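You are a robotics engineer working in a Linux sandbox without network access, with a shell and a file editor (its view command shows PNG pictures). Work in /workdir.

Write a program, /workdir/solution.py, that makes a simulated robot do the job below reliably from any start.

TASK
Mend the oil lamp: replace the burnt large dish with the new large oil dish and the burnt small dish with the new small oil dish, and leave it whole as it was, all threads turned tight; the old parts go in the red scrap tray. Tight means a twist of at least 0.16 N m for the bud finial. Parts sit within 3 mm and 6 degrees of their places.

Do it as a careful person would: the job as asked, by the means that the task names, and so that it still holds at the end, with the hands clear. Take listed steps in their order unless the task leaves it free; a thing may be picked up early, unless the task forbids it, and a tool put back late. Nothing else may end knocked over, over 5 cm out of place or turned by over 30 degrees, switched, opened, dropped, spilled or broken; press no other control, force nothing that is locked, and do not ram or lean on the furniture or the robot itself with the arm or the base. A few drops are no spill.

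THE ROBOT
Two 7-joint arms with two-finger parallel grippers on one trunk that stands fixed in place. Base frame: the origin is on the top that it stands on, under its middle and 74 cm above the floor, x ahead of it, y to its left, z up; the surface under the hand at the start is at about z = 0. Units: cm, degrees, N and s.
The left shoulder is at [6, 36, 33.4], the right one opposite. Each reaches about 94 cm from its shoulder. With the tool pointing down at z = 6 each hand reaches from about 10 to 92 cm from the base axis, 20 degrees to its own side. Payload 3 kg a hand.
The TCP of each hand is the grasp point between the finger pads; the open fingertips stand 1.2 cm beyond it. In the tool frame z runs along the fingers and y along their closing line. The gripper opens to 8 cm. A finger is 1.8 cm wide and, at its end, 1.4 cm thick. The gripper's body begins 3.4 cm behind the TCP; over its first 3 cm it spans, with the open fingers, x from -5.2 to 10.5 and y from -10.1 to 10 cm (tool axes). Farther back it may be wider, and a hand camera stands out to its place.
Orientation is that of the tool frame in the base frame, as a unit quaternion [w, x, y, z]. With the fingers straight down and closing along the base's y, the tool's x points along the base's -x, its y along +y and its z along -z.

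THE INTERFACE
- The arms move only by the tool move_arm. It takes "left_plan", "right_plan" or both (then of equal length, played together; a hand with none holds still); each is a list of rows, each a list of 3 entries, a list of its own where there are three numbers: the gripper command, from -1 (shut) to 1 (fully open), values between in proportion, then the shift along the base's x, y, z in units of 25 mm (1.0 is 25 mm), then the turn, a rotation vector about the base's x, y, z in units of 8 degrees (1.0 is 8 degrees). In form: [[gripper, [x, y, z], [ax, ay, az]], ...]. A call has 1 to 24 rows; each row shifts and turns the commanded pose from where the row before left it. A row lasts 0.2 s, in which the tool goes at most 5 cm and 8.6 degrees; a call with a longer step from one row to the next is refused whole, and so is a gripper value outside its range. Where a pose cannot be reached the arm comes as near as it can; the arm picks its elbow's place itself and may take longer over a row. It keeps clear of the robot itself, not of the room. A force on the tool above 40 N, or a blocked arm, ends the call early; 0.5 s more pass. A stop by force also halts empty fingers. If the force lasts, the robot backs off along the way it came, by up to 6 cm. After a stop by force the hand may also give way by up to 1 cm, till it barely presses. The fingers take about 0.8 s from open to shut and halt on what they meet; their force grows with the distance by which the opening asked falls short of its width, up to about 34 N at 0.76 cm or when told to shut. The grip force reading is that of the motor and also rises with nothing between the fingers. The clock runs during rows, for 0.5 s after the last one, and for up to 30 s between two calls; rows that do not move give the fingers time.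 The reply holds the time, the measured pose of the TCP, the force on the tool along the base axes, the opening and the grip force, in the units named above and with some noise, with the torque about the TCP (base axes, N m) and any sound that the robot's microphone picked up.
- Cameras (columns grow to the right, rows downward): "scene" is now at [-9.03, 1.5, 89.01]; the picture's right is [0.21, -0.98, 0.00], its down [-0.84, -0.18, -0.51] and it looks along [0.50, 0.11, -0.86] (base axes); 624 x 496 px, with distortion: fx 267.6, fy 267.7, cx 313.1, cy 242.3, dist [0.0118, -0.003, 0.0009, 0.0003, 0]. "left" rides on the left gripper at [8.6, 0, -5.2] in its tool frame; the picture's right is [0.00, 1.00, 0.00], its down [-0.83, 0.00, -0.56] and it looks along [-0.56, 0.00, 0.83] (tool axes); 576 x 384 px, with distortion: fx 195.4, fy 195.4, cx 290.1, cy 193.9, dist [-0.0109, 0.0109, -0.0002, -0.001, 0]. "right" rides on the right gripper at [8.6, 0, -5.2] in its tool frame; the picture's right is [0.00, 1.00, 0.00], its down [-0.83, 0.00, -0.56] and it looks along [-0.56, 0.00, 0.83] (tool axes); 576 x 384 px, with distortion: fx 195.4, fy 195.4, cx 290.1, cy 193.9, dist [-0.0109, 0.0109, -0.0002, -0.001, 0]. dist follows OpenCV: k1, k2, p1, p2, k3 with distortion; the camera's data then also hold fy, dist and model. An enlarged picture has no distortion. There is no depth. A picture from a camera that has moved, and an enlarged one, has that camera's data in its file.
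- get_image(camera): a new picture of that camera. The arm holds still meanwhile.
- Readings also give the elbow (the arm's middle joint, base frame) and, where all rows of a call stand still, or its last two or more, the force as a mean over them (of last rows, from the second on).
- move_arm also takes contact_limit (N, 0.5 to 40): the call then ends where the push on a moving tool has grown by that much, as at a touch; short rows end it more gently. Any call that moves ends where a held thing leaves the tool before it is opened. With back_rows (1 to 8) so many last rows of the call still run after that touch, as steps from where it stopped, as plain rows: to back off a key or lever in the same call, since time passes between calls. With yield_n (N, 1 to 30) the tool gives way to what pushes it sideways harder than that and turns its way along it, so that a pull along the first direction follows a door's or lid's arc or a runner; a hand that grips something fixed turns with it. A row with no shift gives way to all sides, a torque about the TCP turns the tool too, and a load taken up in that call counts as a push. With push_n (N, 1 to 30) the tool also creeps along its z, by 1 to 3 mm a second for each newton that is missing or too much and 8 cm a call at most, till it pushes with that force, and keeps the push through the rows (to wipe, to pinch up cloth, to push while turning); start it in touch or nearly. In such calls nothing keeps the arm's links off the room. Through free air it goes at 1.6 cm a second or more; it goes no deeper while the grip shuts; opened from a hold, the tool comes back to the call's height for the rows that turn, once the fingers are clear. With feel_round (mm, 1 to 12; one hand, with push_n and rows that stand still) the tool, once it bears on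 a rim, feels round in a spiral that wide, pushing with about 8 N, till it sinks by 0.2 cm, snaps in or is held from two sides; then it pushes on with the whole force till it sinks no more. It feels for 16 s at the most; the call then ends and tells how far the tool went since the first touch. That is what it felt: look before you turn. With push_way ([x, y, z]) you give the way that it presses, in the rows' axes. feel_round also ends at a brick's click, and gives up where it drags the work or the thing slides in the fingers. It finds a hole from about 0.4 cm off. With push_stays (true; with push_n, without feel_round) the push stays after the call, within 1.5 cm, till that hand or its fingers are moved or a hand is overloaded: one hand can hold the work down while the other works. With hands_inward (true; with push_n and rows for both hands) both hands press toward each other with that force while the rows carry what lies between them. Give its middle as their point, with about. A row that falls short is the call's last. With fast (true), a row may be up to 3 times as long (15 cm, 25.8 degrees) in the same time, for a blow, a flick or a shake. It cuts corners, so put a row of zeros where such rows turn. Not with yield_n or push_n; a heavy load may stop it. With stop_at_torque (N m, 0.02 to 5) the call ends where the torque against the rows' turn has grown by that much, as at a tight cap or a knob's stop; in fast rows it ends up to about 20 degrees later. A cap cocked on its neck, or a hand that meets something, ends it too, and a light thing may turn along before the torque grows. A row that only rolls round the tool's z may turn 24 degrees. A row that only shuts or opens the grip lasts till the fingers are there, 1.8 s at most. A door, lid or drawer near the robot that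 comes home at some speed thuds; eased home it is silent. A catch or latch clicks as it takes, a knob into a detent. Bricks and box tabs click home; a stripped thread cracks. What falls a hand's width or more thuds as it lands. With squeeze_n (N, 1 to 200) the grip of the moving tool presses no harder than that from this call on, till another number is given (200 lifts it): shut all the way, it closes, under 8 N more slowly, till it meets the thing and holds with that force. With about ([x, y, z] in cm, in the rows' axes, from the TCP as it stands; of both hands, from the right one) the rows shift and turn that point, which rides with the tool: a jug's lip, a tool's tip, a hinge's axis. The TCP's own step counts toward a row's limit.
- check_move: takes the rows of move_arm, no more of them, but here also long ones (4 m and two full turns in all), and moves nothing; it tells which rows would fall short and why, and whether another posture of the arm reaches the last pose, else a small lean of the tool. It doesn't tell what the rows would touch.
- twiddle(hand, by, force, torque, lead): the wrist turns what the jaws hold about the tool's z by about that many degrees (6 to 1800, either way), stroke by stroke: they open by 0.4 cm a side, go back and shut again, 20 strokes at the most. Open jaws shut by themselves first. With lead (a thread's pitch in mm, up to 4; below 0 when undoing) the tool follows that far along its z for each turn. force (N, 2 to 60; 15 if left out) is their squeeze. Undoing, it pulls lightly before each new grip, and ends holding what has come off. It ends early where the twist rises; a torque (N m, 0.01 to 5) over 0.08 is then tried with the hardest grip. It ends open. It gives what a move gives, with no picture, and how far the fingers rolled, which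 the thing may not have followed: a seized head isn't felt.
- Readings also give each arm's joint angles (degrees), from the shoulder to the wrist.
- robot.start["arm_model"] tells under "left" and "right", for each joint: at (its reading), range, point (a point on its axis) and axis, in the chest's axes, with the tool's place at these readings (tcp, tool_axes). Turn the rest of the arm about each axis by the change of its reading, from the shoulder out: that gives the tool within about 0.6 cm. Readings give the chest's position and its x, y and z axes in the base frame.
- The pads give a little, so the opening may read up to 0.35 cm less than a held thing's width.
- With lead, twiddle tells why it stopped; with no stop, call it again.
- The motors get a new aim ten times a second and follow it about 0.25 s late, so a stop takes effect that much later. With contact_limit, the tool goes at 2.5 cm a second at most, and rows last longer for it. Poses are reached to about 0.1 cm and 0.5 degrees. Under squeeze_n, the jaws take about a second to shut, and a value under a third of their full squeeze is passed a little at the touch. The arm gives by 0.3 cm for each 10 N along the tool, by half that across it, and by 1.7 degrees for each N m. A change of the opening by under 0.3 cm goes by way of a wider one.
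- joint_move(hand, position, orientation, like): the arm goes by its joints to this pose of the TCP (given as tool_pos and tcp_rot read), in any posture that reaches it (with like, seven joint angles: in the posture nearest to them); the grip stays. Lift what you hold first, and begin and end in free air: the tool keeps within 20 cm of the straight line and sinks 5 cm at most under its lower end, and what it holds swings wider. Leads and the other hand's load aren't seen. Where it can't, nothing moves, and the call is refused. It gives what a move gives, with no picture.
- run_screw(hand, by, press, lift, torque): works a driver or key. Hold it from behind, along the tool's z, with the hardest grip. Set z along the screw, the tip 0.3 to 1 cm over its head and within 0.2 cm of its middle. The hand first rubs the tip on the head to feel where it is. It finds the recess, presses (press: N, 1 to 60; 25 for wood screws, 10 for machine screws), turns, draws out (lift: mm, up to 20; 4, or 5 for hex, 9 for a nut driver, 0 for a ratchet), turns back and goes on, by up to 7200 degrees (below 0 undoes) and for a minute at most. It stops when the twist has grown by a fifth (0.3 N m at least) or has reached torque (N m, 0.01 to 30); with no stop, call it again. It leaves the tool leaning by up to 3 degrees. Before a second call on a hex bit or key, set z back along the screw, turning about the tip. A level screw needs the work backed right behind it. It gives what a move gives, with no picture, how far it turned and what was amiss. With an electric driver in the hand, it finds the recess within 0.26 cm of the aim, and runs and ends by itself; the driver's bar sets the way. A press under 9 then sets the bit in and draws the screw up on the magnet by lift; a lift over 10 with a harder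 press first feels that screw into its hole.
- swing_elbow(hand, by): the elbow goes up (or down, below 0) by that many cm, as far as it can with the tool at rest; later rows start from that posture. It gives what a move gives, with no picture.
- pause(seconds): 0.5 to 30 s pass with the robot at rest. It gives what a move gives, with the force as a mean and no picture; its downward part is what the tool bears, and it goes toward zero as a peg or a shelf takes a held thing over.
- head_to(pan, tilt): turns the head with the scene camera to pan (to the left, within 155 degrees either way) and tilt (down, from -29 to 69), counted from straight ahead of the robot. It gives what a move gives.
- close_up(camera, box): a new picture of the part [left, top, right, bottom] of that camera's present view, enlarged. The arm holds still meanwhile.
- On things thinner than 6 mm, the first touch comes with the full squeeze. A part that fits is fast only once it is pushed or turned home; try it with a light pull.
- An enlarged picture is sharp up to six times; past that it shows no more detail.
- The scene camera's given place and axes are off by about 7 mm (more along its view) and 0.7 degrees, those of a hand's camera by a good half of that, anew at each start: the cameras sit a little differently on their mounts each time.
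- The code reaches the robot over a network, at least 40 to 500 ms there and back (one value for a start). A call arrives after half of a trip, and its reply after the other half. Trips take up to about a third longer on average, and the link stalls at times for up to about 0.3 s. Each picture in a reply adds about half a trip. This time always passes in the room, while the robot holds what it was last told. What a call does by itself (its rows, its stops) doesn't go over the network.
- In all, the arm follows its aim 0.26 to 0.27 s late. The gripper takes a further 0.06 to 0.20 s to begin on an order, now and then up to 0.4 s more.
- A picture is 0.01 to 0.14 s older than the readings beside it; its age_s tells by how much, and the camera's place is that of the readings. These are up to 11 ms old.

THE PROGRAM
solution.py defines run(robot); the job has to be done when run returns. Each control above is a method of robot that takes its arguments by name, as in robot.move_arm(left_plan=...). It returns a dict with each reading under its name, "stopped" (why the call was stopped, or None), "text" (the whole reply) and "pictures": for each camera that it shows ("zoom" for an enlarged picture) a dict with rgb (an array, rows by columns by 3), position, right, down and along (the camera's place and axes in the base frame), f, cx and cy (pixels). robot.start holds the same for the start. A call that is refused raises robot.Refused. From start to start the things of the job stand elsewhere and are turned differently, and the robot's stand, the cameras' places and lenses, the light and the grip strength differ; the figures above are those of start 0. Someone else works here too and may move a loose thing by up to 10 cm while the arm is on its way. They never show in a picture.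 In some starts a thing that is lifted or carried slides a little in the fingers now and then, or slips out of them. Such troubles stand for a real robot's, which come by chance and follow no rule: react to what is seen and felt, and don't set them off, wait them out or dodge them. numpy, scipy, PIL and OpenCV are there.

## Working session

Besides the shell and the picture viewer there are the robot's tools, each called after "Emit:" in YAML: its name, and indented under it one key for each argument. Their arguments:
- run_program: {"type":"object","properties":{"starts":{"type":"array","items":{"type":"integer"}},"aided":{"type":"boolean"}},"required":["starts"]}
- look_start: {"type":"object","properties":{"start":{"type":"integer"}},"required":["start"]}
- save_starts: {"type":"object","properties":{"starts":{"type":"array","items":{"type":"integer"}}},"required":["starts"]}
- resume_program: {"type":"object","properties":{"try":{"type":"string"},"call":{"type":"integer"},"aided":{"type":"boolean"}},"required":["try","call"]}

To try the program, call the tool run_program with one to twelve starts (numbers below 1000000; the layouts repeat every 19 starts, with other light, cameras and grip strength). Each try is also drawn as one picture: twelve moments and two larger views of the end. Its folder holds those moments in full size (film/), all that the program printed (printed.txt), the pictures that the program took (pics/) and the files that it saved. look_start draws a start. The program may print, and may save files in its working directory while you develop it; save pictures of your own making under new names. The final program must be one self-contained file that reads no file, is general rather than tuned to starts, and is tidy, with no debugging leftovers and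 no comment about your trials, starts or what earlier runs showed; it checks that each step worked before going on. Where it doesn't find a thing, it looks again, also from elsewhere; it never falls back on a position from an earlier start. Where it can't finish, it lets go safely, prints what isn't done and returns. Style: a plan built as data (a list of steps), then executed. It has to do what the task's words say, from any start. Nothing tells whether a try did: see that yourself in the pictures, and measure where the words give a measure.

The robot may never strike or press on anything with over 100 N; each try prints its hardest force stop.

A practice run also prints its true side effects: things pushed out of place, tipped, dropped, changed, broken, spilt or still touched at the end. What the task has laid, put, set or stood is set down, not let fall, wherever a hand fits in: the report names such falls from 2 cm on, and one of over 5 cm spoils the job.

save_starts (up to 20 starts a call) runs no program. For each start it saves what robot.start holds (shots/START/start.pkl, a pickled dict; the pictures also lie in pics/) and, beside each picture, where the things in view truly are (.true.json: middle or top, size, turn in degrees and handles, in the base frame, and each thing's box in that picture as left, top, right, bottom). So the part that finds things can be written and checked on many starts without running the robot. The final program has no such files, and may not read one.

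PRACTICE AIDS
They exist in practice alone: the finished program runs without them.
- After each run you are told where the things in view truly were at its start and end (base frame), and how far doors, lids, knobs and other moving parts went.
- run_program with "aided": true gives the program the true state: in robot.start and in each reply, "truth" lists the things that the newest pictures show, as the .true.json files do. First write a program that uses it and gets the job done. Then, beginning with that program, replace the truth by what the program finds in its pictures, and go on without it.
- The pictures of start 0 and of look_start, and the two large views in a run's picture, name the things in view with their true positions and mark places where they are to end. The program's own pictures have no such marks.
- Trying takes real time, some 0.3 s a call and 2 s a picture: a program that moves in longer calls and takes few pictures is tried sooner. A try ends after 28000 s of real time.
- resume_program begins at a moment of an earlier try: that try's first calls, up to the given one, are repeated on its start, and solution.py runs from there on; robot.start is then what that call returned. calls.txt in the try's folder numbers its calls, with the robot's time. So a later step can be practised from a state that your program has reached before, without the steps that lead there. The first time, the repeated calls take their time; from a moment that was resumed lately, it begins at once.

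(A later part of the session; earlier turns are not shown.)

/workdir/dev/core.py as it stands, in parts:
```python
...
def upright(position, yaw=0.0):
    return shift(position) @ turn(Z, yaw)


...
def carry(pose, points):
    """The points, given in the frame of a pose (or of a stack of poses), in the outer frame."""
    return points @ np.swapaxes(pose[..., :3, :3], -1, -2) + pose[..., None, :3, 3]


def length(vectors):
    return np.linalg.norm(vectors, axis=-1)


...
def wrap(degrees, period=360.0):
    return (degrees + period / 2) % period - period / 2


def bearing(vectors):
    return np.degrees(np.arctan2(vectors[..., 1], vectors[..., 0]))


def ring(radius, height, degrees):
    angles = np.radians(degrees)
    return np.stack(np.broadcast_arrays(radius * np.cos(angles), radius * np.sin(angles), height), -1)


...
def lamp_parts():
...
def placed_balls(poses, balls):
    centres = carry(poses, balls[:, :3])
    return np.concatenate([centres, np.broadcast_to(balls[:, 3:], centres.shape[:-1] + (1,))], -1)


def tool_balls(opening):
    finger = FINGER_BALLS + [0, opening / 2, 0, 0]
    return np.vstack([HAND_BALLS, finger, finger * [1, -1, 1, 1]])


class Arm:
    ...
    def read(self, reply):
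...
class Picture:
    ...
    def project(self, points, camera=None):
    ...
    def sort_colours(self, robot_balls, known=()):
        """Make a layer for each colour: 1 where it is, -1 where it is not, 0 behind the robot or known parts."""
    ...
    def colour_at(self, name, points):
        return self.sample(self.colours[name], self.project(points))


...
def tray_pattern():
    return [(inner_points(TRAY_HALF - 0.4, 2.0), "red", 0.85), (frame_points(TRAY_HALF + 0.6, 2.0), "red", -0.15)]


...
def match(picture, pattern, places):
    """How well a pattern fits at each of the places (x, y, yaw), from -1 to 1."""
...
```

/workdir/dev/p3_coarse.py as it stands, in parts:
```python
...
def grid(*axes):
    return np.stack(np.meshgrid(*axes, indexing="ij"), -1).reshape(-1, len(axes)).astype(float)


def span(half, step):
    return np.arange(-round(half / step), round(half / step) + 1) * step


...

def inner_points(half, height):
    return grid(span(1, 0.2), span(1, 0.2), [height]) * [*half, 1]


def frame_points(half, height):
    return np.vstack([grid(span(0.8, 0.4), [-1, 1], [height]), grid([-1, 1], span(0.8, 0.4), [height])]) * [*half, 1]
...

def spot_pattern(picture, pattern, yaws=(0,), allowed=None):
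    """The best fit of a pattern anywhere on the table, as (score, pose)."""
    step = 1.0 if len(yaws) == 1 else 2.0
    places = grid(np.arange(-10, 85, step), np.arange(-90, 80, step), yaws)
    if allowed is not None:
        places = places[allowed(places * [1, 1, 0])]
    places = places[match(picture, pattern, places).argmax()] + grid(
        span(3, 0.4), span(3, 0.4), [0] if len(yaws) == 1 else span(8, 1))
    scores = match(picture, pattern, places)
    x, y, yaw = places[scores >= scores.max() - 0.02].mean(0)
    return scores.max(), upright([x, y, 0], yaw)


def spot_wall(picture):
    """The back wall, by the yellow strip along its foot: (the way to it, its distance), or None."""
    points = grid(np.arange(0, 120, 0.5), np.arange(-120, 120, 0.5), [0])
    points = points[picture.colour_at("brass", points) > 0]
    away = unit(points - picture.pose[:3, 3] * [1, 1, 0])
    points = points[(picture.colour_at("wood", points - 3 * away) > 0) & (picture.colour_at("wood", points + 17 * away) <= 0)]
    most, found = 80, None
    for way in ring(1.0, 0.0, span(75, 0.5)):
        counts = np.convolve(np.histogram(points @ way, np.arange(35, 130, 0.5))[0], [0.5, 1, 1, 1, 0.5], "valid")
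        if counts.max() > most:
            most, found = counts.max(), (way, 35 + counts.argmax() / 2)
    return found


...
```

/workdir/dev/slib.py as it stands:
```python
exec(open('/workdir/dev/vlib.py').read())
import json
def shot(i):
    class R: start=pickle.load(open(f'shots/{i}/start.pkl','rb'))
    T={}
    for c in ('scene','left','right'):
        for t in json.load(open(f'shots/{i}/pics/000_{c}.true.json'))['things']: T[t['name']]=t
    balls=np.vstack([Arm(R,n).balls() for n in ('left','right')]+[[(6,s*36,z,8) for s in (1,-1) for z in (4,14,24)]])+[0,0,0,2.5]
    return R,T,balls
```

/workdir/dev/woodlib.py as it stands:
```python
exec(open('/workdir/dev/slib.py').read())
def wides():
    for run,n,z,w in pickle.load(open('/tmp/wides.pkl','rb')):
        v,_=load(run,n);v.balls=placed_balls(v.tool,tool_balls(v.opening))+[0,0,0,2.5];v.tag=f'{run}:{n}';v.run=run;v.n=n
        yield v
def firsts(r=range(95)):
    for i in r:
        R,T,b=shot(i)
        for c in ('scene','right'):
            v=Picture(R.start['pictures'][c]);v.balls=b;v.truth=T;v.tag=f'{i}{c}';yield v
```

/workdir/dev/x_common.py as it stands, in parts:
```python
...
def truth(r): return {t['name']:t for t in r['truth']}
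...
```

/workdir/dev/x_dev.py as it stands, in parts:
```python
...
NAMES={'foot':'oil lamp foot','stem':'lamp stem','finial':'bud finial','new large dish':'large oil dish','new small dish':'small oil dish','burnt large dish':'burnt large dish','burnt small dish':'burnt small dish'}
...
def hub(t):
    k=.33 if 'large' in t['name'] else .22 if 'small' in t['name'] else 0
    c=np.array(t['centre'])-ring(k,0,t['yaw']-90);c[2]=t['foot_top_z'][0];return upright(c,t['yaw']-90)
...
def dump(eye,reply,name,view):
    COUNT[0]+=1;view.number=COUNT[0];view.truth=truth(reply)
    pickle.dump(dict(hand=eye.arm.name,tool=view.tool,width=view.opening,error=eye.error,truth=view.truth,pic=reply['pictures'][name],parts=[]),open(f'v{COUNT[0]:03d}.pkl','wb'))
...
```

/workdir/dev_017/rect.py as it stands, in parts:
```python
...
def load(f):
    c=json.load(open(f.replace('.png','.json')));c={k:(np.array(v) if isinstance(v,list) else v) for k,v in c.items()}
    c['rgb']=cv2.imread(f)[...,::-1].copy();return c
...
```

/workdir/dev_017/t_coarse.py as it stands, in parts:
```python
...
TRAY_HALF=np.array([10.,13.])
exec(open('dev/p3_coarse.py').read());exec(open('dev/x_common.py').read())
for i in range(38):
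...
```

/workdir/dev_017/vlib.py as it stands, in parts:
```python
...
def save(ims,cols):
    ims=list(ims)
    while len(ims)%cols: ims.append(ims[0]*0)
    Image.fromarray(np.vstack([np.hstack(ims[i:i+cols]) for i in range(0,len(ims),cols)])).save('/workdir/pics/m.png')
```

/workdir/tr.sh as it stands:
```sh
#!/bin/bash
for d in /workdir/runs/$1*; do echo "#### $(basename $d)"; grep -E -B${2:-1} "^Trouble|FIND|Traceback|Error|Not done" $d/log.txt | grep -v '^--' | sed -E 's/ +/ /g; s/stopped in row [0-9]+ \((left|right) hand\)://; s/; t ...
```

Emit:
run_program:
  starts: [14,38,42,43,46,47,50,51,53,54,55,56]
  aided: true

```text
start 14: the program ran to its end; ended at 646 s after 385 calls; force stops 0; side effects: none; picture: runs/032_start14/film.png
truly, at the start (base frame, cm): oil lamp foot middle [39.9, -32.4, 5.7], turned -81.0 degrees; large oil dish middle [24.6, -14.8, 1.0], turned 174.0 degrees; lamp stem middle [39.9, -32.4, 7.5], turned -81.0 degrees; small oil dish middle [17.2, 6.6, 1.0], turned 40.0 degrees; bud finial middle [39.9, -32.4, 13.5], turned -81.0 degrees; burnt large dish middle [39.6, -32.4, 5.4], turned -81.0 degrees; burnt small dish middle [39.7, -32.4, 11.3], turned -81.0 degrees; scrap top [34.0, -56.0, 0.4], turned -90.0 degrees; leaflet middle [58.6, -31.5, 13.3], turned -89.0 degrees; red scrap tray middle [34.0, -56.0, 1.1], turned -90.0 degrees
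truly, at the end (base frame, cm): oil lamp foot middle [39.9, -32.6, 5.7], turned -79.0 degrees; large oil dish middle [39.7, -32.3, 5.4], turned -155.0 degrees; lamp stem middle [39.8, -32.6, 7.5], turned -89.0 degrees; small oil dish middle [40.1, -32.5, 11.3], turned 134.0 degrees; bud finial middle [39.9, -32.6, 13.5], turned 15.0 degrees; burnt large dish middle [40.9, -56.1, 1.4], turned 79.0 degrees; burnt small dish middle [27.1, -59.6, 1.4], turned -144.0 degrees; scrap top [34.3, -56.0, 0.4], turned -90.0 degrees; red scrap tray middle [34.3, -56.0, 1.1], turned -90.0 degrees
1 troubles / The lamp is mended.

start 38: the program ran to its end; ended at 865 s after 478 calls; force stops 0; side effects: none; picture: runs/032_start38/film.png
truly, at the start (base frame, cm): oil lamp foot middle [18.1, 2.9, 5.7], turned -102.0 degrees; large oil dish middle [21.8, 53.3, 1.0], turned -80.0 degrees; small oil dish middle [35.7, 25.2, 1.0], turned -61.0 degrees; bud finial middle [18.1, 2.9, 13.5], turned -102.0 degrees; burnt large dish middle [17.7, 3.0, 5.4], turned -102.0 degrees; burnt small dish middle [17.8, 3.0, 11.3], turned -102.0 degrees; scrap top [29.0, -21.0, 0.4], turned -90.0 degrees; leaflet middle [58.1, 15.4, 13.3], turned -87.0 degrees
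truly, at the end (base frame, cm): oil lamp foot middle [18.1, 2.9, 5.7], turned -101.0 degrees; large oil dish middle [18.1, 3.2, 5.4], turned -173.0 degrees; small oil dish middle [17.9, 2.7, 11.3], turned -30.0 degrees; bud finial middle [18.1, 2.9, 13.5], turned 17.0 degrees; burnt large dish middle [34.0, -21.1, 1.4], turned -34.0 degrees; burnt small dish middle [21.3, -21.0, 1.4], turned -96.0 degrees; scrap top [29.0, -21.0, 0.4], turned -90.0 degrees; red scrap tray middle [29.0, -21.0, 1.1], turned -90.0 degrees
2 troubles / The lamp is mended.

start 42: the program ran to its end; ended at 794 s after 470 calls; force stops 0; side effects: none; picture: runs/032_start42/film.png
truly, at the start (base frame, cm): oil lamp foot middle [32.6, -17.4, 5.7], turned -85.0 degrees; large oil dish middle [17.0, 0.7, 1.0], turned -45.0 degrees; lamp stem middle [32.6, -17.4, 7.5], turned -85.0 degrees; small oil dish middle [9.1, 19.4, 1.0], turned -156.0 degrees; bud finial middle [32.6, -17.4, 13.5], turned -85.0 degrees; burnt large dish middle [32.3, -17.4, 5.4], turned -85.0 degrees; burnt small dish middle [32.4, -17.4, 11.3], turned -85.0 degrees; scrap top [56.6, -36.8, 0.4], turned -45.0 degrees; leaflet middle [64.5, 0.2, 13.3], turned -44.0 degrees; red scrap tray middle [56.6, -36.8, 1.1], turned -45.0 degrees
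truly, at the end (base frame, cm): oil lamp foot middle [32.6, -17.4, 5.7], turned -85.0 degrees; large oil dish middle [32.5, -17.1, 5.4], turned -157.0 degrees; lamp stem middle [32.5, -17.4, 7.5], turned -59.0 degrees; small oil dish middle [32.5, -17.3, 11.3], turned -157.0 degrees; bud finial middle [32.6, -17.4, 13.5], turned -30.0 degrees; burnt large dish middle [61.0, -36.3, 1.4], turned 66.0 degrees; burnt small dish middle [48.6, -39.1, 1.4], turned -65.0 degrees; scrap top [56.6, -36.9, 0.4], turned -45.0 degrees; red scrap tray middle [56.6, -36.9, 1.1], turned -45.0 degrees
2 troubles / The lamp is mended.

start 43: the program ran to its end; ended at 627 s after 380 calls; force stops 0; side effects: none; picture: runs/032_start43/film.png
truly, at the start (base frame, cm): oil lamp foot middle [20.6, -15.4, 5.7], turned -61.0 degrees; large oil dish middle [30.4, -33.1, 1.0], turned -91.0 degrees; small oil dish middle [13.7, 2.4, 1.0], turned 108.0 degrees; bud finial middle [20.6, -15.4, 13.5], turned -61.0 degrees; burnt large dish middle [20.3, -15.5, 5.4], turned -61.0 degrees; burnt small dish middle [20.4, -15.5, 11.3], turned -61.0 degrees; scrap top [24.0, -56.0, 0.4], turned -90.0 degrees; leaflet middle [52.4, -30.4, 13.3], turned -88.0 degrees; red scrap tray middle [24.0, -56.0, 1.1], turned -90.0 degrees
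truly, at the end (base frame, cm): oil lamp foot middle [20.6, -15.4, 5.7], turned -61.0 degrees; large oil dish middle [20.4, -15.2, 5.4], turned -133.0 degrees; lamp stem middle [20.6, -15.4, 7.5], turned -53.0 degrees; small oil dish middle [20.8, -15.4, 11.3], turned 83.0 degrees; bud finial middle [20.6, -15.4, 13.5], turned -5.0 degrees; burnt large dish middle [18.6, -55.8, 1.4], turned -144.0 degrees; burnt small dish middle [31.4, -55.8, 1.4], turned 171.0 degrees; scrap top [24.0, -56.0, 0.4], turned -90.0 degrees; red scrap tray middle [24.0, -56.0, 1.1], turned -90.0 degrees; leaflet middle [52.4, -30.4, 13.3], turned -88.0 degrees
0 troubles / The lamp is mended.

start 46: the program ran to its end; ended at 529 s after 342 calls; force stops 0; side effects: none; picture: runs/032_start46/film.png
truly, at the start (base frame, cm): oil lamp foot middle [28.8, -21.3, 5.7], turned -60.0 degrees; large oil dish middle [13.0, -12.5, 1.0], turned 142.0 degrees; lamp stem middle [28.8, -21.3, 7.5], turned -60.0 degrees; small oil dish middle [27.5, 6.5, 1.0], turned 141.0 degrees; bud finial middle [28.8, -21.3, 13.5], turned -60.0 degrees; burnt large dish middle [28.5, -21.4, 5.4], turned -60.0 degrees; burnt small dish middle [28.6, -21.4, 11.3], turned -60.0 degrees; scrap top [56.6, -36.8, 0.4], turned -45.0 degrees; leaflet middle [59.3, -2.4, 13.3], turned -48.0 degrees; red scrap tray middle [56.6, -36.8, 1.1], turned -45.0 degrees
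truly, at the end (base frame, cm): oil lamp foot middle [28.8, -21.3, 5.7], turned -60.0 degrees; large oil dish middle [29.1, -21.2, 5.4], turned 85.0 degrees; lamp stem middle [28.8, -21.3, 7.5], turned -61.0 degrees; small oil dish middle [29.1, -21.3, 11.3], turned 84.0 degrees; bud finial middle [28.8, -21.3, 13.5], turned 178.0 degrees; burnt large dish middle [60.2, -32.5, 1.4], turned -158.0 degrees; burnt small dish middle [51.2, -41.8, 1.4], turned -54.0 degrees; scrap top [56.6, -36.8, 0.4], turned -45.0 degrees; red scrap tray middle [56.6, -36.8, 1.1], turned -45.0 degrees
0 troubles / The lamp is mended.

start 47: the program ran to its end; ended at 627 s after 357 calls; force stops 0; side effects: none; picture: runs/032_start47/film.png
truly, at the start (base frame, cm): oil lamp foot middle [35.2, -21.1, 5.7], turned -84.0 degrees; large oil dish middle [51.3, 13.2, 1.0], turned 160.0 degrees; lamp stem middle [35.2, -21.1, 7.5], turned -84.0 degrees; small oil dish middle [42.0, 28.9, 1.0], turned -147.0 degrees; bud finial middle [35.2, -21.1, 13.5], turned -84.0 degrees; burnt large dish middle [34.9, -21.1, 5.4], turned -84.0 degrees; burnt small dish middle [35.0, -21.1, 11.3], turned -84.0 degrees; scrap top [34.0, -46.0, 0.4], turned -90.0 degrees; leaflet middle [61.4, -26.2, 13.3], turned -85.0 degrees; red scrap tray middle [34.0, -46.0, 1.1], turned -90.0 degrees
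truly, at the end (base frame, cm): oil lamp foot middle [35.2, -21.1, 5.7], turned -84.0 degrees; large oil dish middle [35.5, -21.3, 5.4], turned 59.0 degrees; lamp stem middle [35.2, -21.2, 7.5], turned -106.0 degrees; small oil dish middle [34.9, -21.2, 11.3], turned -84.0 degrees; bud finial middle [35.2, -21.1, 13.5], turned 85.0 degrees; burnt large dish middle [28.3, -46.0, 1.4], turned -99.0 degrees; burnt small dish middle [41.0, -46.2, 1.4], turned -84.0 degrees; scrap top [34.0, -46.0, 0.4], turned -90.0 degrees; red scrap tray middle [34.0, -46.0, 1.1], turned -90.0 degrees
0 troubles / The lamp is mended.

start 50: the program ran to its end; ended at 505 s after 337 calls; force stops 0; side effects: none; picture: runs/032_start50/film.png
truly, at the start (base frame, cm): oil lamp foot middle [50.9, 13.3, 5.7], turned -100.0 degrees; large oil dish middle [19.9, 10.4, 1.0], turned 17.0 degrees; lamp stem middle [50.9, 13.3, 7.5], turned -100.0 degrees; small oil dish middle [34.8, 42.4, 1.0], turned -32.0 degrees; bud finial middle [50.9, 13.3, 13.5], turned -100.0 degrees; burnt large dish middle [50.6, 13.4, 5.4], turned -100.0 degrees; burnt small dish middle [50.7, 13.3, 11.3], turned -100.0 degrees; scrap top [39.0, -21.0, 0.4], turned -90.0 degrees; leaflet middle [69.7, 9.4, 13.3], turned -91.0 degrees; red scrap tray middle [39.0, -21.0, 1.1], turned -90.0 degrees
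truly, at the end (base frame, cm): oil lamp foot middle [50.8, 13.4, 5.7], turned -99.0 degrees; large oil dish middle [50.7, 13.1, 5.4], turned -28.0 degrees; lamp stem middle [50.8, 13.3, 7.5], turned -100.0 degrees; small oil dish middle [50.7, 13.1, 11.3], turned -29.0 degrees; bud finial middle [50.8, 13.4, 13.5], turned -12.0 degrees; burnt large dish middle [44.5, -21.1, 1.4], turned 144.0 degrees; burnt small dish middle [31.3, -25.3, 1.4], turned -126.0 degrees; scrap top [39.0, -21.0, 0.4], turned -90.0 degrees
1 troubles / The lamp is mended.

start 51: the program ran to its end; ended at 591 s after 380 calls; force stops 0; side effects: none; picture: runs/032_start51/film.png
truly, at the start (base frame, cm): oil lamp foot middle [39.7, -9.9, 5.7], turned -14.0 degrees; large oil dish middle [20.0, -15.9, 1.0], turned -46.0 degrees; lamp stem middle [39.7, -9.9, 7.5], turned -14.0 degrees; small oil dish middle [16.7, 12.2, 1.0], turned -98.0 degrees; bud finial middle [39.7, -9.9, 13.5], turned -14.0 degrees; burnt large dish middle [39.6, -10.2, 5.4], turned -14.0 degrees; burnt small dish middle [39.7, -10.1, 11.3], turned -14.0 degrees; scrap top [56.6, -36.8, 0.4], turned -45.0 degrees; leaflet middle [55.9, 4.9, 13.3], turned -46.0 degrees; red scrap tray middle [56.6, -36.8, 1.1], turned -45.0 degrees
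truly, at the end (base frame, cm): oil lamp foot middle [39.7, -9.8, 5.7], turned -14.0 degrees; large oil dish middle [39.4, -9.7, 5.4], turned -87.0 degrees; lamp stem middle [39.7, -9.8, 7.5], turned -67.0 degrees; small oil dish middle [39.4, -9.8, 11.3], turned -86.0 degrees; bud finial middle [39.7, -9.8, 13.5], turned 42.0 degrees; burnt large dish middle [60.3, -33.1, 1.4], turned -72.0 degrees; burnt small dish middle [48.8, -39.3, 1.4], turned 3.0 degrees; scrap top [56.6, -36.8, 0.4], turned -45.0 degrees; leaflet middle [55.9, 4.9, 13.3], turned -46.0 degrees
0 troubles / The lamp is mended.

start 53: the program ran to its end; ended at 692 s after 391 calls; force stops 0; side effects: none; picture: runs/032_start53/film.png
truly, at the start (base frame, cm): oil lamp foot middle [25.4, -27.2, 5.7], turned -52.0 degrees; large oil dish middle [19.8, -4.4, 1.0], turned 29.0 degrees; lamp stem middle [25.4, -27.2, 7.5], turned -52.0 degrees; small oil dish middle [37.5, 22.9, 1.0], turned -161.0 degrees; bud finial middle [25.4, -27.2, 13.5], turned -52.0 degrees; burnt large dish middle [25.1, -27.4, 5.4], turned -52.0 degrees; burnt small dish middle [25.2, -27.4, 11.3], turned -52.0 degrees; scrap top [34.0, -56.0, 0.4], turned -90.0 degrees; leaflet middle [55.6, -22.7, 13.3], turned -95.0 degrees; red scrap tray middle [34.0, -56.0, 1.1], turned -90.0 degrees
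truly, at the end (base frame, cm): oil lamp foot middle [25.3, -27.3, 5.7], turned -52.0 degrees; large oil dish middle [25.5, -27.5, 5.4], turned 20.0 degrees; lamp stem middle [25.4, -27.3, 7.5], turned -141.0 degrees; small oil dish middle [25.1, -27.4, 11.3], turned -52.0 degrees; bud finial middle [25.3, -27.3, 13.5], turned 70.0 degrees; burnt large dish middle [39.3, -55.7, 1.4], turned -144.0 degrees; burnt small dish middle [26.6, -60.3, 1.4], turned -69.0 degrees; scrap top [34.0, -56.0, 0.4], turned -90.0 degrees; red scrap tray middle [34.0, -56.0, 1.1], turned -90.0 degrees
0 troubles / The lamp is mended.

start 54: the program ran to its end; ended at 236 s after 142 calls; force stops 0; side effects: none; picture: runs/032_start54/film.png
truly, at the start (base frame, cm): oil lamp foot middle [21.3, -31.3, 5.7], turned -107.0 degrees; large oil dish middle [16.1, -10.5, 1.0], turned -29.0 degrees; lamp stem middle [21.3, -31.3, 7.5], turned -107.0 degrees; small oil dish middle [17.2, 8.2, 1.0], turned -49.0 degrees; bud finial middle [21.3, -31.3, 13.5], turned -107.0 degrees; burnt large dish middle [21.0, -31.2, 5.4], turned -107.0 degrees; burnt small dish middle [21.1, -31.2, 11.3], turned -107.0 degrees; leaflet middle [57.5, -33.6, 13.3], turned -89.0 degrees
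truly, at the end (base frame, cm): oil lamp foot middle [21.3, -31.3, 5.7], turned -107.0 degrees; large oil dish middle [16.1, -10.5, 1.0], turned -29.0 degrees; lamp stem middle [21.3, -31.3, 7.5], turned -107.0 degrees; small oil dish middle [17.2, 8.2, 1.0], turned -49.0 degrees; bud finial middle [21.3, -31.3, 13.5], turned -107.0 degrees; burnt large dish middle [21.0, -31.2, 5.4], turned -107.0 degrees; burnt small dish middle [21.1, -31.2, 11.3], turned -107.0 degrees; leaflet middle [57.5, -33.6, 13.3], turned -89.0 degrees; red scrap tray middle [24.0, -56.0, 1.1], turned -90.0 degrees
8 troubles / Not done: find the lamp, the new dishes and the tray; unscrew the finial; stand the finial

start 55: the program ran to its end; ended at 534 s after 331 calls; force stops 0; side effects: none; picture: runs/032_start55/film.png
truly, at the start (base frame, cm): oil lamp foot middle [28.7, -18.9, 5.7], turned -109.0 degrees; large oil dish middle [16.8, -2.5, 1.0], turned -173.0 degrees; lamp stem middle [28.7, -18.9, 7.5], turned -109.0 degrees; small oil dish middle [29.7, 19.8, 1.0], turned 165.0 degrees; bud finial middle [28.7, -18.9, 13.5], turned -109.0 degrees; burnt large dish middle [28.4, -18.8, 5.4], turned -109.0 degrees; burnt small dish middle [28.5, -18.8, 11.3], turned -109.0 degrees; scrap top [29.0, -51.0, 0.4], turned -90.0 degrees; red scrap tray middle [29.0, -51.0, 1.1], turned -90.0 degrees; leaflet middle [56.3, -19.6, 13.3], turned -99.0 degrees
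truly, at the end (base frame, cm): oil lamp foot middle [28.7, -18.9, 5.7], turned -109.0 degrees; large oil dish middle [28.6, -18.5, 5.4], turned 179.0 degrees; lamp stem middle [28.6, -18.9, 7.5], turned -73.0 degrees; small oil dish middle [28.8, -18.6, 11.3], turned 178.0 degrees; bud finial middle [28.7, -18.9, 13.5], turned 104.0 degrees; burnt large dish middle [34.5, -50.6, 1.4], turned -156.0 degrees; burnt small dish middle [21.9, -55.0, 1.4], turned -156.0 degrees; scrap top [29.0, -51.0, 0.4], turned -90.0 degrees; red scrap tray middle [29.0, -51.0, 1.1], turned -90.0 degrees
0 troubles / The lamp is mended.

start 56: the program ran to its end; ended at 672 s after 363 calls; force stops 0; side effects: none; picture: runs/032_start56/film.png
truly, at the start (base frame, cm): oil lamp foot middle [28.3, -27.5, 5.7], turned -111.0 degrees; large oil dish middle [19.9, -5.9, 1.0], turned 27.0 degrees; lamp stem middle [28.3, -27.5, 7.5], turned -111.0 degrees; small oil dish middle [18.2, 10.5, 1.0], turned -144.0 degrees; bud finial middle [28.3, -27.5, 13.5], turned -111.0 degrees; burnt large dish middle [28.0, -27.4, 5.4], turned -111.0 degrees; burnt small dish middle [28.0, -27.4, 11.3], turned -111.0 degrees; scrap top [29.0, -56.0, 0.4], turned -90.0 degrees; leaflet middle [54.9, -20.1, 13.3], turned -95.0 degrees; red scrap tray middle [29.0, -56.0, 1.1], turned -90.0 degrees
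truly, at the end (base frame, cm): oil lamp foot middle [28.3, -27.5, 5.7], turned -111.0 degrees; large oil dish middle [28.4, -27.8, 5.4], turned 32.0 degrees; lamp stem middle [28.3, -27.6, 7.5], turned -117.0 degrees; small oil dish middle [28.1, -27.8, 11.3], turned -40.0 degrees; bud finial middle [28.3, -27.5, 13.5], turned -50.0 degrees; burnt large dish middle [34.7, -55.9, 1.4], turned 144.0 degrees; burnt small dish middle [21.8, -56.1, 1.4], turned -170.0 degrees; scrap top [29.0, -56.0, 0.4], turned -90.0 degrees; red scrap tray middle [29.0, -56.0, 1.1], turned -90.0 degrees
0 troubles / The lamp is mended.
```

```bash
cd /workdir; sed -i 's#grep -E -B${2:-1} "^Trouble|FIND|Traceback|Error|Not done" $d/log.txt#grep -v "posture\\|bulge" $d/log.txt | grep -E -B${2:-1} "^Trouble|FIND|Traceback|Error|Not done"#' tr.sh; ./tr.sh 032 | head -60; grep -v "posture\|bulge" runs/032_start54/log.txt | head -32 | cut -c1-130;  for d in runs/032*; do echo -n "$d $(grep -c posture $d/log.txt) $(grep -v make_way_for $d/angles.txt | grep -v take_posture | awk '{for(i=1;i<=NF;i++) if($i=="de") print $(i+1)}' | sort -n | tail -1) "; grep bulge $d/log.txt | sed 's/.*bulge//' | tr -d '[]' | awk '{m=sqrt($1*$1+$2*$2+$3*$3); if(m>1.2) printf "%s; ", $0}'; grep "in tray" $d/log.txt | awk '{printf "(%.1f %.1f %.1f)", $(NF-2),$(NF-1),$NF}'; echo; done
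```

```text
#### 032_start14
 lower 0.78 F [ 0.3 -0.4 0. ] w 0.27 : the force on the tool changed 
Trouble: the new small dish does not go over the rod
#### 032_start38
 STOP right 326.2  the held thing left the tool
Trouble: the burnt large dish slipped out of the right hand
 lead 0.6 [20. 1.8] last [18.2 2.97 11.18]
 FIND v24 burnt large dish n 1816 sup 0.81 [18.02 2.93 5.37] err [ 0. 0. -0.03] lean 0.4/0
 STOP left 486.0  the held thing left the tool
Trouble: the new large dish slipped out of the left hand
 lead 0.69 [27.92 49.32] last [33.21 37.75 12.1 ]
 FIND v41 new large dish n 578 sup 0.90 [27.91 49.29 1.14] err [-0.01 0.15 0.14] lean 0.7/0 BIG
#### 032_start42
 STOP right 195.2  the held thing left the tool
Trouble: the burnt small dish slipped out of the right hand
 lead 0.8 [ 41.4 -25. ] last [ 47.58 -37.81 13.7 ]
 FIND v13 burnt small dish n 669 sup 0.78 [ 40.36 -24.35 0.91] err [-0.06 0.01 -0.09] lean 0.9/0
 lower 2.09 F [0.3 0.9 0.7] w 0.29 ): the force on the tool changed
Trouble: the burnt small dish does not go all the way down
 lead 0.95 [ 35.89 -53.23] last [ 36.1 -54.01 1.11]
 FIND v22 burnt small dish n 578 sup 0.78 [ 36.07 -53.92 1.04] err [-0.01 0.01 0.04] lean 0.4/0
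#### 032_start43
#### 032_start46
#### 032_start47
#### 032_start50
 lower 0.94 F [1.7 0.5 0.9] w 0.25 : the force on the tool changed 
Trouble: the new small dish does not go over the rod
#### 032_start51
#### 032_start53
#### 032_start54
 spot tray 0.48 [ 24. -56.13] 92
Trouble: not found: tray
 spot tray 0.47 [ 23.86 -55.94] 90
Trouble: not found: tray
 spot tray 0.47 [ 23.95 -56.1 ] 91
Trouble: not found: tray
 spot tray 0.47 [ 23.88 -56. ] 90
Trouble: not found: tray
 spot tray 0.48 [ 23.9 -56.05] 91
Trouble: not found: tray
 spot tray 0.47 [ 24. -56.04] 91
Trouble: not found: tray
 spot tray 0.47 [ 23.88 -55.97] 90
Trouble: not found: tray
 spot tray 0.48 [ 23.87 -56.07] 90
Trouble: not found: tray
Not done: find the lamp, the new dishes and the tray; unscrew the finial; stand the finial aside; put the burnt small dish in the 
#### 032_start55
#### 032_start56
== see how the hand cameras sit 0.0 0.0
   pads left [-0.2   0.17  0.24] 0.88
   pads right [-0.12 -0.1   0.5 ] 0.9
== find the lamp, the new dishes and the tray 0.9 2.0
   spot leaflet 0.91 [ 60.02 -33.12] 1
   spot tray 0.41 [ 26.22 -55.09] 90
   spot lamp 0.82 [ 23.6 -30.8] 0
   spot new large dish 1.0 [ 18.36 -10.27] 0
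   spot new small dish 1.0 [19.58  8.27] 0
   spot tray 0.59 [ 27.6 -54. ] 1
   spot tray 0.15 [-10. -90.] 0
   spot tray 0.15 [-10. -90.] 0
   spot tray 0.48 [ 24.   -56.13] 92
Trouble: not found: tray
   spot leaflet 0.95 [ 60.   -33.16] 1
   spot tray 0.52 [ 26.08 -55.44] 89
   spot lamp 0.77 [ 23.6 -30.8] 0
   spot new large dish 1.0 [ 18.3  -10.25] 0
   spot new small dish 1.0 [19.58  8.27] 0
   spot tray 0.57 [ 24.63 -55.94] 91
   spot tray 0.15 [-10. -90.] 0
   spot tray 0.15 [-10. -90.] 0
   spot tray 0.47 [ 23.86 -55.94] 90
Trouble: not found: tray
   spot leaflet 0.95 [ 59.96 -33.27] 1
   spot tray 0.5 [ 26.13 -55.29] 89
   spot lamp 0.78 [ 23.6 -30.8] 0
   spot new large dish 1.0 [ 18.3  -10.25] 0
   spot new small dish 1.0 [19.58  8.27] 0
   spot tray 0.56 [ 24.63 -55.83] 91
   spot tray 0.15 [-10. -90.] 0
   spot tray 0.15 [-10. -90.] 0
runs/032_start14 9 7.8 (-1.0 -0.7 0.3)(-1.0 -1.0 1.0)(-1.0 -1.0 0.8)(0.0 -0.3 0.3)
runs/032_start38 28 10.8 (-1.0 -0.8 0.7)(-1.0 -1.0 1.0)(-1.0 -1.0 1.0)(-1.0 -1.0 1.0)
runs/032_start42 15 13.3  -0.4  0.3 -1.1; (-1.0 -1.0 1.0)(-1.0 -1.0 1.0)(-1.0 -1.0 1.0)(-1.0 -1.0 1.0)
runs/032_start43 17 15.8  -0.5  0.3  1.4;  -0.5  0.3  1.6; (-1.0 -1.0 1.0)(-1.0 -0.8 0.7)(0.0 0.0 0.0)(-0.6 -0.6 0.6)
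runs/032_start46 9 14.3  -0.5  0.1  1.3; (-1.0 -0.5 0.3)(-1.0 -0.8 0.8)(-1.0 -1.0 1.0)(-1.0 -1.0 1.0)
runs/032_start47 14 23.9  -1.2  0.3 -1.1; (-1.0 -1.0 0.8)(-1.0 -1.0 0.8)(-0.3 -0.4 0.4)(-1.0 -1.0 1.0)
runs/032_start50 10 9.7 (-1.0 -1.0 1.0)(-1.0 -1.0 1.0)(-1.0 -1.0 1.0)(-1.0 -1.0 1.0)
runs/032_start51 19 12.4 (-1.0 -1.0 0.8)(-1.0 -0.8 0.8)(-1.0 -1.0 1.0)(-1.0 -1.0 1.0)
runs/032_start53 20 15.3 (-1.0 0.0 0.0)(-1.0 -0.5 0.5)(-1.0 -0.8 0.8)(0.0 -0.2 0.2)
runs/032_start54 15 5.8 
runs/032_start55 12 10.9 (-1.0 -0.3 0.2)(-1.0 -0.5 0.8)(-1.0 -0.5 0.5)(0.0 0.0 0.0)
runs/032_start56 16 12.7 (-1.0 -0.3 0.3)(-1.0 -0.5 0.3)(-0.1 0.0 0.0)(0.0 0.0 0.0)
```

```bash
cd /workdir && ls runs/032_start54/pics | grep png | head -14; python3 - <<'E'
from PIL import Image;import glob
F=sorted(glob.glob('runs/032_start54/pics/*.png'))
F=[f for f in F if not f.split('/')[-1].startswith('000')][2:8]
W=Image.new('RGB',(1350,620))
for k,f in enumerate(F): W.paste(Image.open(f).resize((450,310)),(k%3*450,k//3*310))
W.save('pics/m.png');print(F)
E
grep -v "posture\|bulge" runs/032_start42/log.txt | grep -A14 "FIND v13" | cut -c1-140
```

```text
000_left.png
000_right.png
000_scene.png
002_left.png
004_right.png
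009_scene.png
013_left.png
016_right.png
021_left.png
025_right.png
029_scene.png
034_left.png
038_right.png
043_left.png
['runs/032_start54/pics/009_scene.png', 'runs/032_start54/pics/013_left.png', 'runs/032_start54/pics/016_right.png', 'runs/032_start54/pics/021_left.png', 'runs/032_start54/pics/025_right.png', 'runs/032_start54/pics/029_scene.png']
   FIND v13 burnt small dish n 669 sup 0.78 [ 40.36 -24.35   0.91] err [-0.06  0.01 -0.09] lean 0.9/0
burnt small dish right tray None 0.58
   v17 burnt small dish table sup 0.74 0.74 err [-0.06  0.09 -0.  ] lean 0.0/0
   at grip F [-0.3  0.5 -0.1] w 1.32 
   v18 burnt small dish hand sup 0.81 0.81 err [-0.01 -0.05  0.05] lean 2.8/2
   tray 0.5967355371900827 [-0.23  0.37] 0 -> 0.7 [2.11 1.94] 0
   tray 0.6768595041322315 [2.11 1.94] 0 -> 0.69 [3.43 3.2 ] 0
   v21 burnt small dish hand sup 0.88 0.88 err [0.03 0.   0.04] lean 0.4/0
   STOP right 284.8 stopped in row 5 (right hand): the force on the tool changed by as much as was asked; the commanded pose now lies on the
   lower 2.11 F [ 0.6 -1.1  0.1] w 0.29 ): the force on the tool changed
   STOP right 287.3 stopped in row 2 (right hand): the force on the tool changed by as much as was asked; the commanded pose now lies on the
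   lower 2.09 F [0.3 0.9 0.3] w 0.29 ): the force on the tool changed
   STOP right 289.7 stopped in row 2 (right hand): the force on the tool changed by as much as was asked; the commanded pose now lies on the
   lower 2.09 F [0.3 0.9 0.7] w 0.29 ): the force on the tool changed
Trouble: the burnt small dish does not go all the way down
```

View /workdir/pics/m.png

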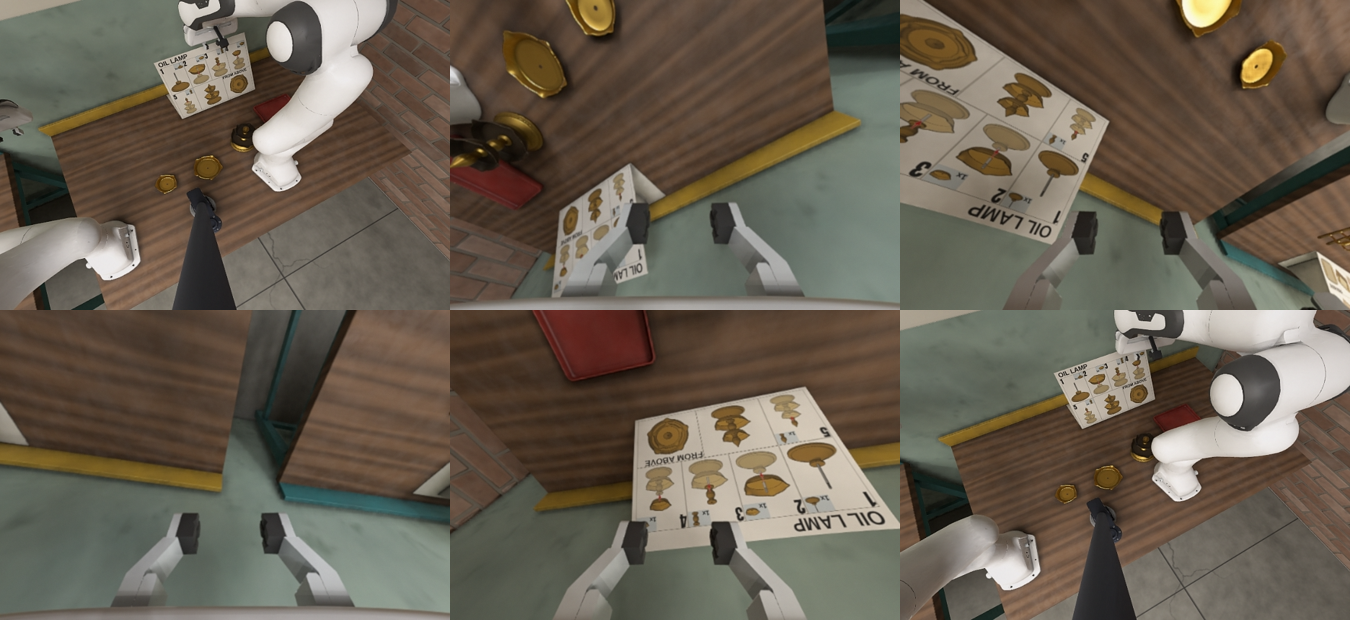

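```bash
cd /workdir && cat > /tmp/t.py <<'E'
exec(open('/workdir/dev/woodlib.py').read())
def known(v):
    K=[]
    for p in lamp_parts():
        t=v.truth.get(NAMES[p.name])
        if t: p.pose=hub(t);K.append(p)
    return K
ims=[]
for n in (19,20):
    v,_=load('032_start42',n)
    v.sort_colours(placed_balls(v.tool,tool_balls(v.opening))+[0,0,0,2.5],known(v))
    im=v.rgb.astype(np.uint8);m=im.copy()//3
    m[v.colours['wood']>0]=(0,120,0);m[v.colours['red']>0]=(255,0,0);m[v.colours['red']==0]=(0,0,120)
    t=v.truth['red scrap tray'];P=upright([*t['centre'][:2],0],t['yaw'])
    for pts,c,w in tray_pattern():
        for x,y in v.project(carry(P,pts)): cv2.circle(m,(int(x),int(y)),2,(255,255,255) if w>0 else (0,255,255),-1)
    ims+=[im,m]
save(ims,2)
E
python3 /tmp/t.py
```

```text
(no output)
```

View /workdir/pics/m.png

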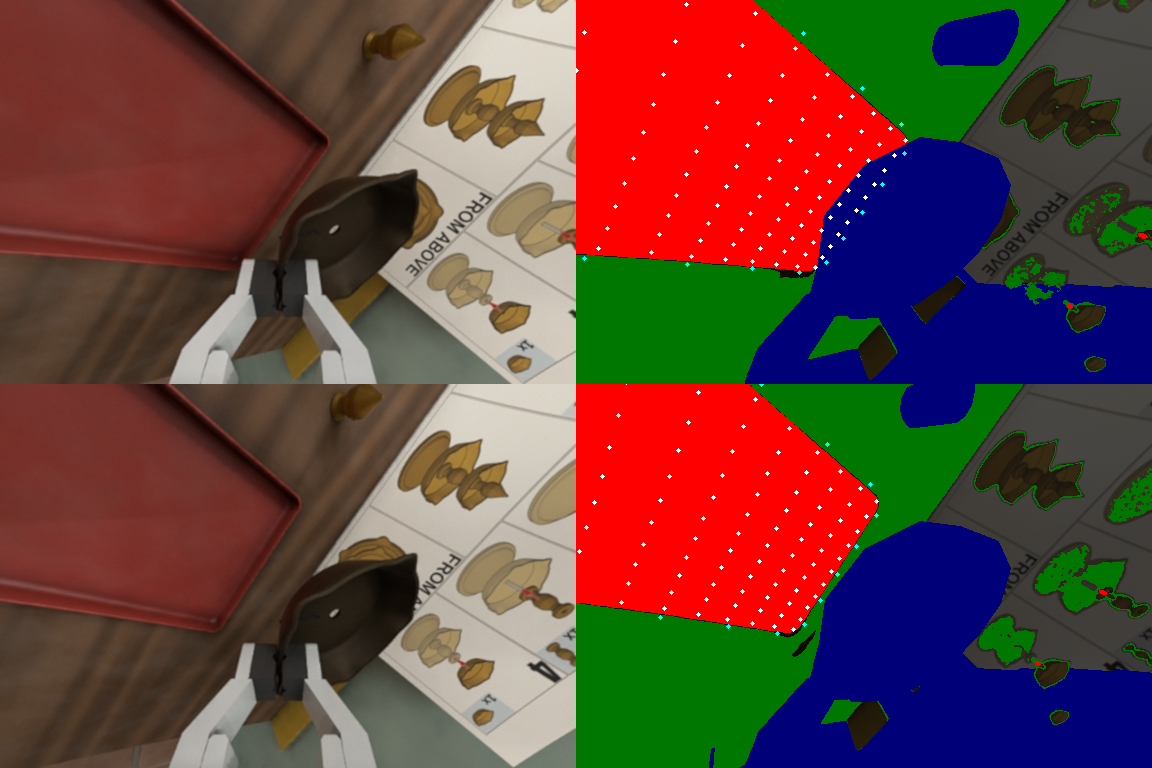

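```bash
cd /workdir && cat >> /tmp/t.py <<'E'
for n in (19,20):
    v,_=load('032_start42',n)
    v.sort_colours(placed_balls(v.tool,tool_balls(v.opening))+[0,0,0,2.5],known(v))
    t=v.truth['red scrap tray'];c=np.array([*t['centre'][:2],0]);print(c,t['yaw'],v.tool[:3,3],v.pose[:3,3])
    for d in np.arange(-1,5,.7):
        P=upright(c+[d,d,0],t['yaw']);I,F=[v.colour_at('red',carry(P,p[0])) for p in tray_pattern()]
        print(round(d,1),(I>0).sum(),(I<0).sum(),(F>0).sum(),match(v,tray_pattern(),np.array([[*P[:2,3],t['yaw']]])))
E
python3 /tmp/t.py
```

```text
[ 56.6 -36.8   0. ] -45.0 [ 58.21 -32.23  14.61] [ 50.16 -32.82  18.76]
-1.0 76 0 1 [0.67]
-0.3 74 0 0 [0.67]
0.4 75 0 0 [0.68]
1.1 76 0 0 [0.68]
1.8 74 1 0 [0.66]
2.5 75 0 0 [0.68]
3.2 74 0 0 [0.67]
3.9 74 0 0 [0.67]
4.6 77 0 2 [0.66]
[ 56.6 -36.8   0. ] -45.0 [ 60.31 -30.59  17.74] [ 52.26 -31.16  21.88]
-1.0 74 0 5 [0.59]
-0.3 80 0 1 [0.7]
0.4 76 9 0 [0.62]
1.1 77 10 0 [0.62]
1.8 82 5 0 [0.69]
2.5 74 14 0 [0.57]
3.2 79 8 0 [0.65]
3.9 80 10 0 [0.64]
4.6 77 13 0 [0.6]
```

```bash
cd /workdir && python3 - <<'E'
p='dev/p3_coarse.py';s=open(p).read()
s=s.replace('''def inner_points(half, height):
    return grid(span(1, 0.2), span(1, 0.2), [height]) * [*half, 1]
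''','''def inner_points(half, height):
    """Points strewn evenly over a rectangle, no two of them in the same row or column."""
    lattice = (np.outer(np.arange(233), [1, 144]) % 233 + 0.5) / 233
    return np.insert((2 * lattice - 1) * half, 2, height, 1)
''')
a=s.index('def spot_pattern');b=s.index('def spot_wall')
s=s[:a]+'''def spot_pattern(picture, pattern, yaws, allowed, doubt=lambda points: 0):
    """The best fit of a pattern at the allowed points of the table, less the doubt of its place: (score, pose)."""
    def scores_at(places):
        return match(picture, pattern, places) - doubt(places * [1, 1, 0])

    step = 1.0 if len(yaws) == 1 else 2.0
    coarse = grid(np.arange(-10, 85, step), np.arange(-90, 80, step), yaws)
    coarse = coarse[allowed(coarse * [1, 1, 0])]
    fine = coarse[scores_at(coarse).argmax()] + grid(span(3, 0.4), span(3, 0.4), [0] if len(yaws) == 1 else span(8, 1))
    scores = scores_at(fine)
    x, y, yaw = fine[scores >= scores.max() - 0.015].mean(0)
    return scores.max(), upright([x, y, 0], yaw)


'''+s[b:]
open(p,'w').write(s)
E
cat > /tmp/t.py <<'E'
exec(open('/workdir/dev/vlib.py').read())
out=[]
for d in sorted(glob.glob('runs/01[5-9]*')+glob.glob('runs/0[23]*')):
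    run=d[5:]
    for f in sorted(glob.glob(d+'/v*.pkl')):
        if os.path.exists(f.replace('/v','/f')): continue
        D=pickle.load(open(f,'rb'))
        if D['pic'].get('dist') is not None and 'red scrap tray' in D['truth'] and 'tool' in D: out.append((run,int(f[-7:-4]),round(D['tool'][2,3]),D['width']))
pickle.dump(out,open('/tmp/wides.pkl','wb'))
E
python3 /tmp/t.py; cat > /tmp/t3.py <<'E'
exec(open('/workdir/dev/woodlib.py').read())
def known(v):
    K=[]
    for p in lamp_parts():
        t=v.truth.get(NAMES[p.name])
        if t: p.pose=hub(t);K.append(p)
    return K
R=[];rng=np.random.default_rng(0)
for v in wides():
    if v.opening>1: continue
    v.sort_colours(v.balls,known(v));t=v.truth['red scrap tray'];c=np.array([*t['centre'][:2],0]);row=[]
    for e in (0,1.4,8):
        pl=c+ring(e,0,rng.uniform(0,360))
        s,p=spot_pattern(v,tray_pattern(),t['yaw']+span(20,10),lambda at:length(at-pl)<14,lambda at:.012*length(at-pl))
        b=match(v,tray_pattern(),np.array([[*pl[:2],t['yaw']]]))[0]
        row+=[b,s,length(p[:3,3]-c),wrap(bearing(p[:3,0])-t['yaw'],180)]
    R.append(row)
    if row[2]>.6 or row[6]>1.2 or row[10]>2: print(v.tag,np.array(row))
print(np.percentile(R,[0,50,90,100],axis=0))
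E
OPENBLAS_NUM_THREADS=1 python3 /tmp/t3.py
```

```text
017_start0:18 [ 0.58  0.6   0.66 -3.17  0.54  0.6   0.76 -3.25  0.27  0.52  0.74 -3.22]
017_start0:41 [ 0.36  0.38  0.75 -3.    0.34  0.37  0.99  4.95  0.16  0.3   1.02 -5.  ]
017_start12:11 [0.8  0.81 0.76 3.6  0.81 0.81 1.32 3.38 0.25 0.73 1.06 3.24]
017_start4:15 [0.83 0.83 0.48 1.41 0.75 0.83 1.23 2.24 0.49 0.77 1.82 2.29]
017_start5:15 [ 0.62  0.63  0.3  -1.94  0.58  0.63  0.66 -2.47  0.36  0.55  2.09 -3.77]
017_start5:24 [0.5  0.53 0.66 1.54 0.46 0.53 0.71 1.73 0.15 0.44 0.64 1.75]
017_start9:11 [0.68 0.68 0.33 0.31 0.62 0.67 0.61 0.79 0.32 0.6  3.43 1.41]
018_start30:22 [ 0.5   0.5   1.21 -4.89  0.44  0.49  1.16 -5.08  0.11  0.41  1.37 -5.13]
029_start22:22 [ 0.59  0.6   0.62 -3.82  0.5   0.59  0.86 -4.12  0.2   0.53  1.08 -3.36]
032_start14:23 [ 0.5   0.51  0.2   0.27  0.46  0.51  1.22 -0.11  0.09  0.43  0.86  0.67]
032_start38:15 [ 0.79  0.81  0.71 -3.11  0.69  0.79  0.74 -3.05  0.38  0.71  0.74 -3.05]
032_start42:39 [0.56 0.57 0.15 3.1  0.55 0.57 1.62 2.32 0.14 0.48 0.12 3.22]
032_start47:13 [0.7  0.7  0.64 2.27 0.65 0.69 0.45 1.98 0.41 0.64 1.72 7.2 ]
032_start50:23 [ 0.6   0.6   0.25  3.    0.54  0.59  0.32  2.89  0.33  0.5   2.84 19.67]
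[[ 0.3   0.31  0.04 -4.89  0.17  0.3   0.03 -5.08  0.03  0.22  0.03 -5.13]
 [ 0.66  0.67  0.29  0.5   0.59  0.66  0.37  0.53  0.3   0.59  0.4   0.45]
 [ 0.91  0.92  0.55  2.52  0.8   0.91  0.84  2.47  0.44  0.83  1.29  2.93]
 [ 0.94  0.95  1.21  5.2   0.86  0.94  1.62  5.59  0.53  0.86  3.43 19.67]]
```

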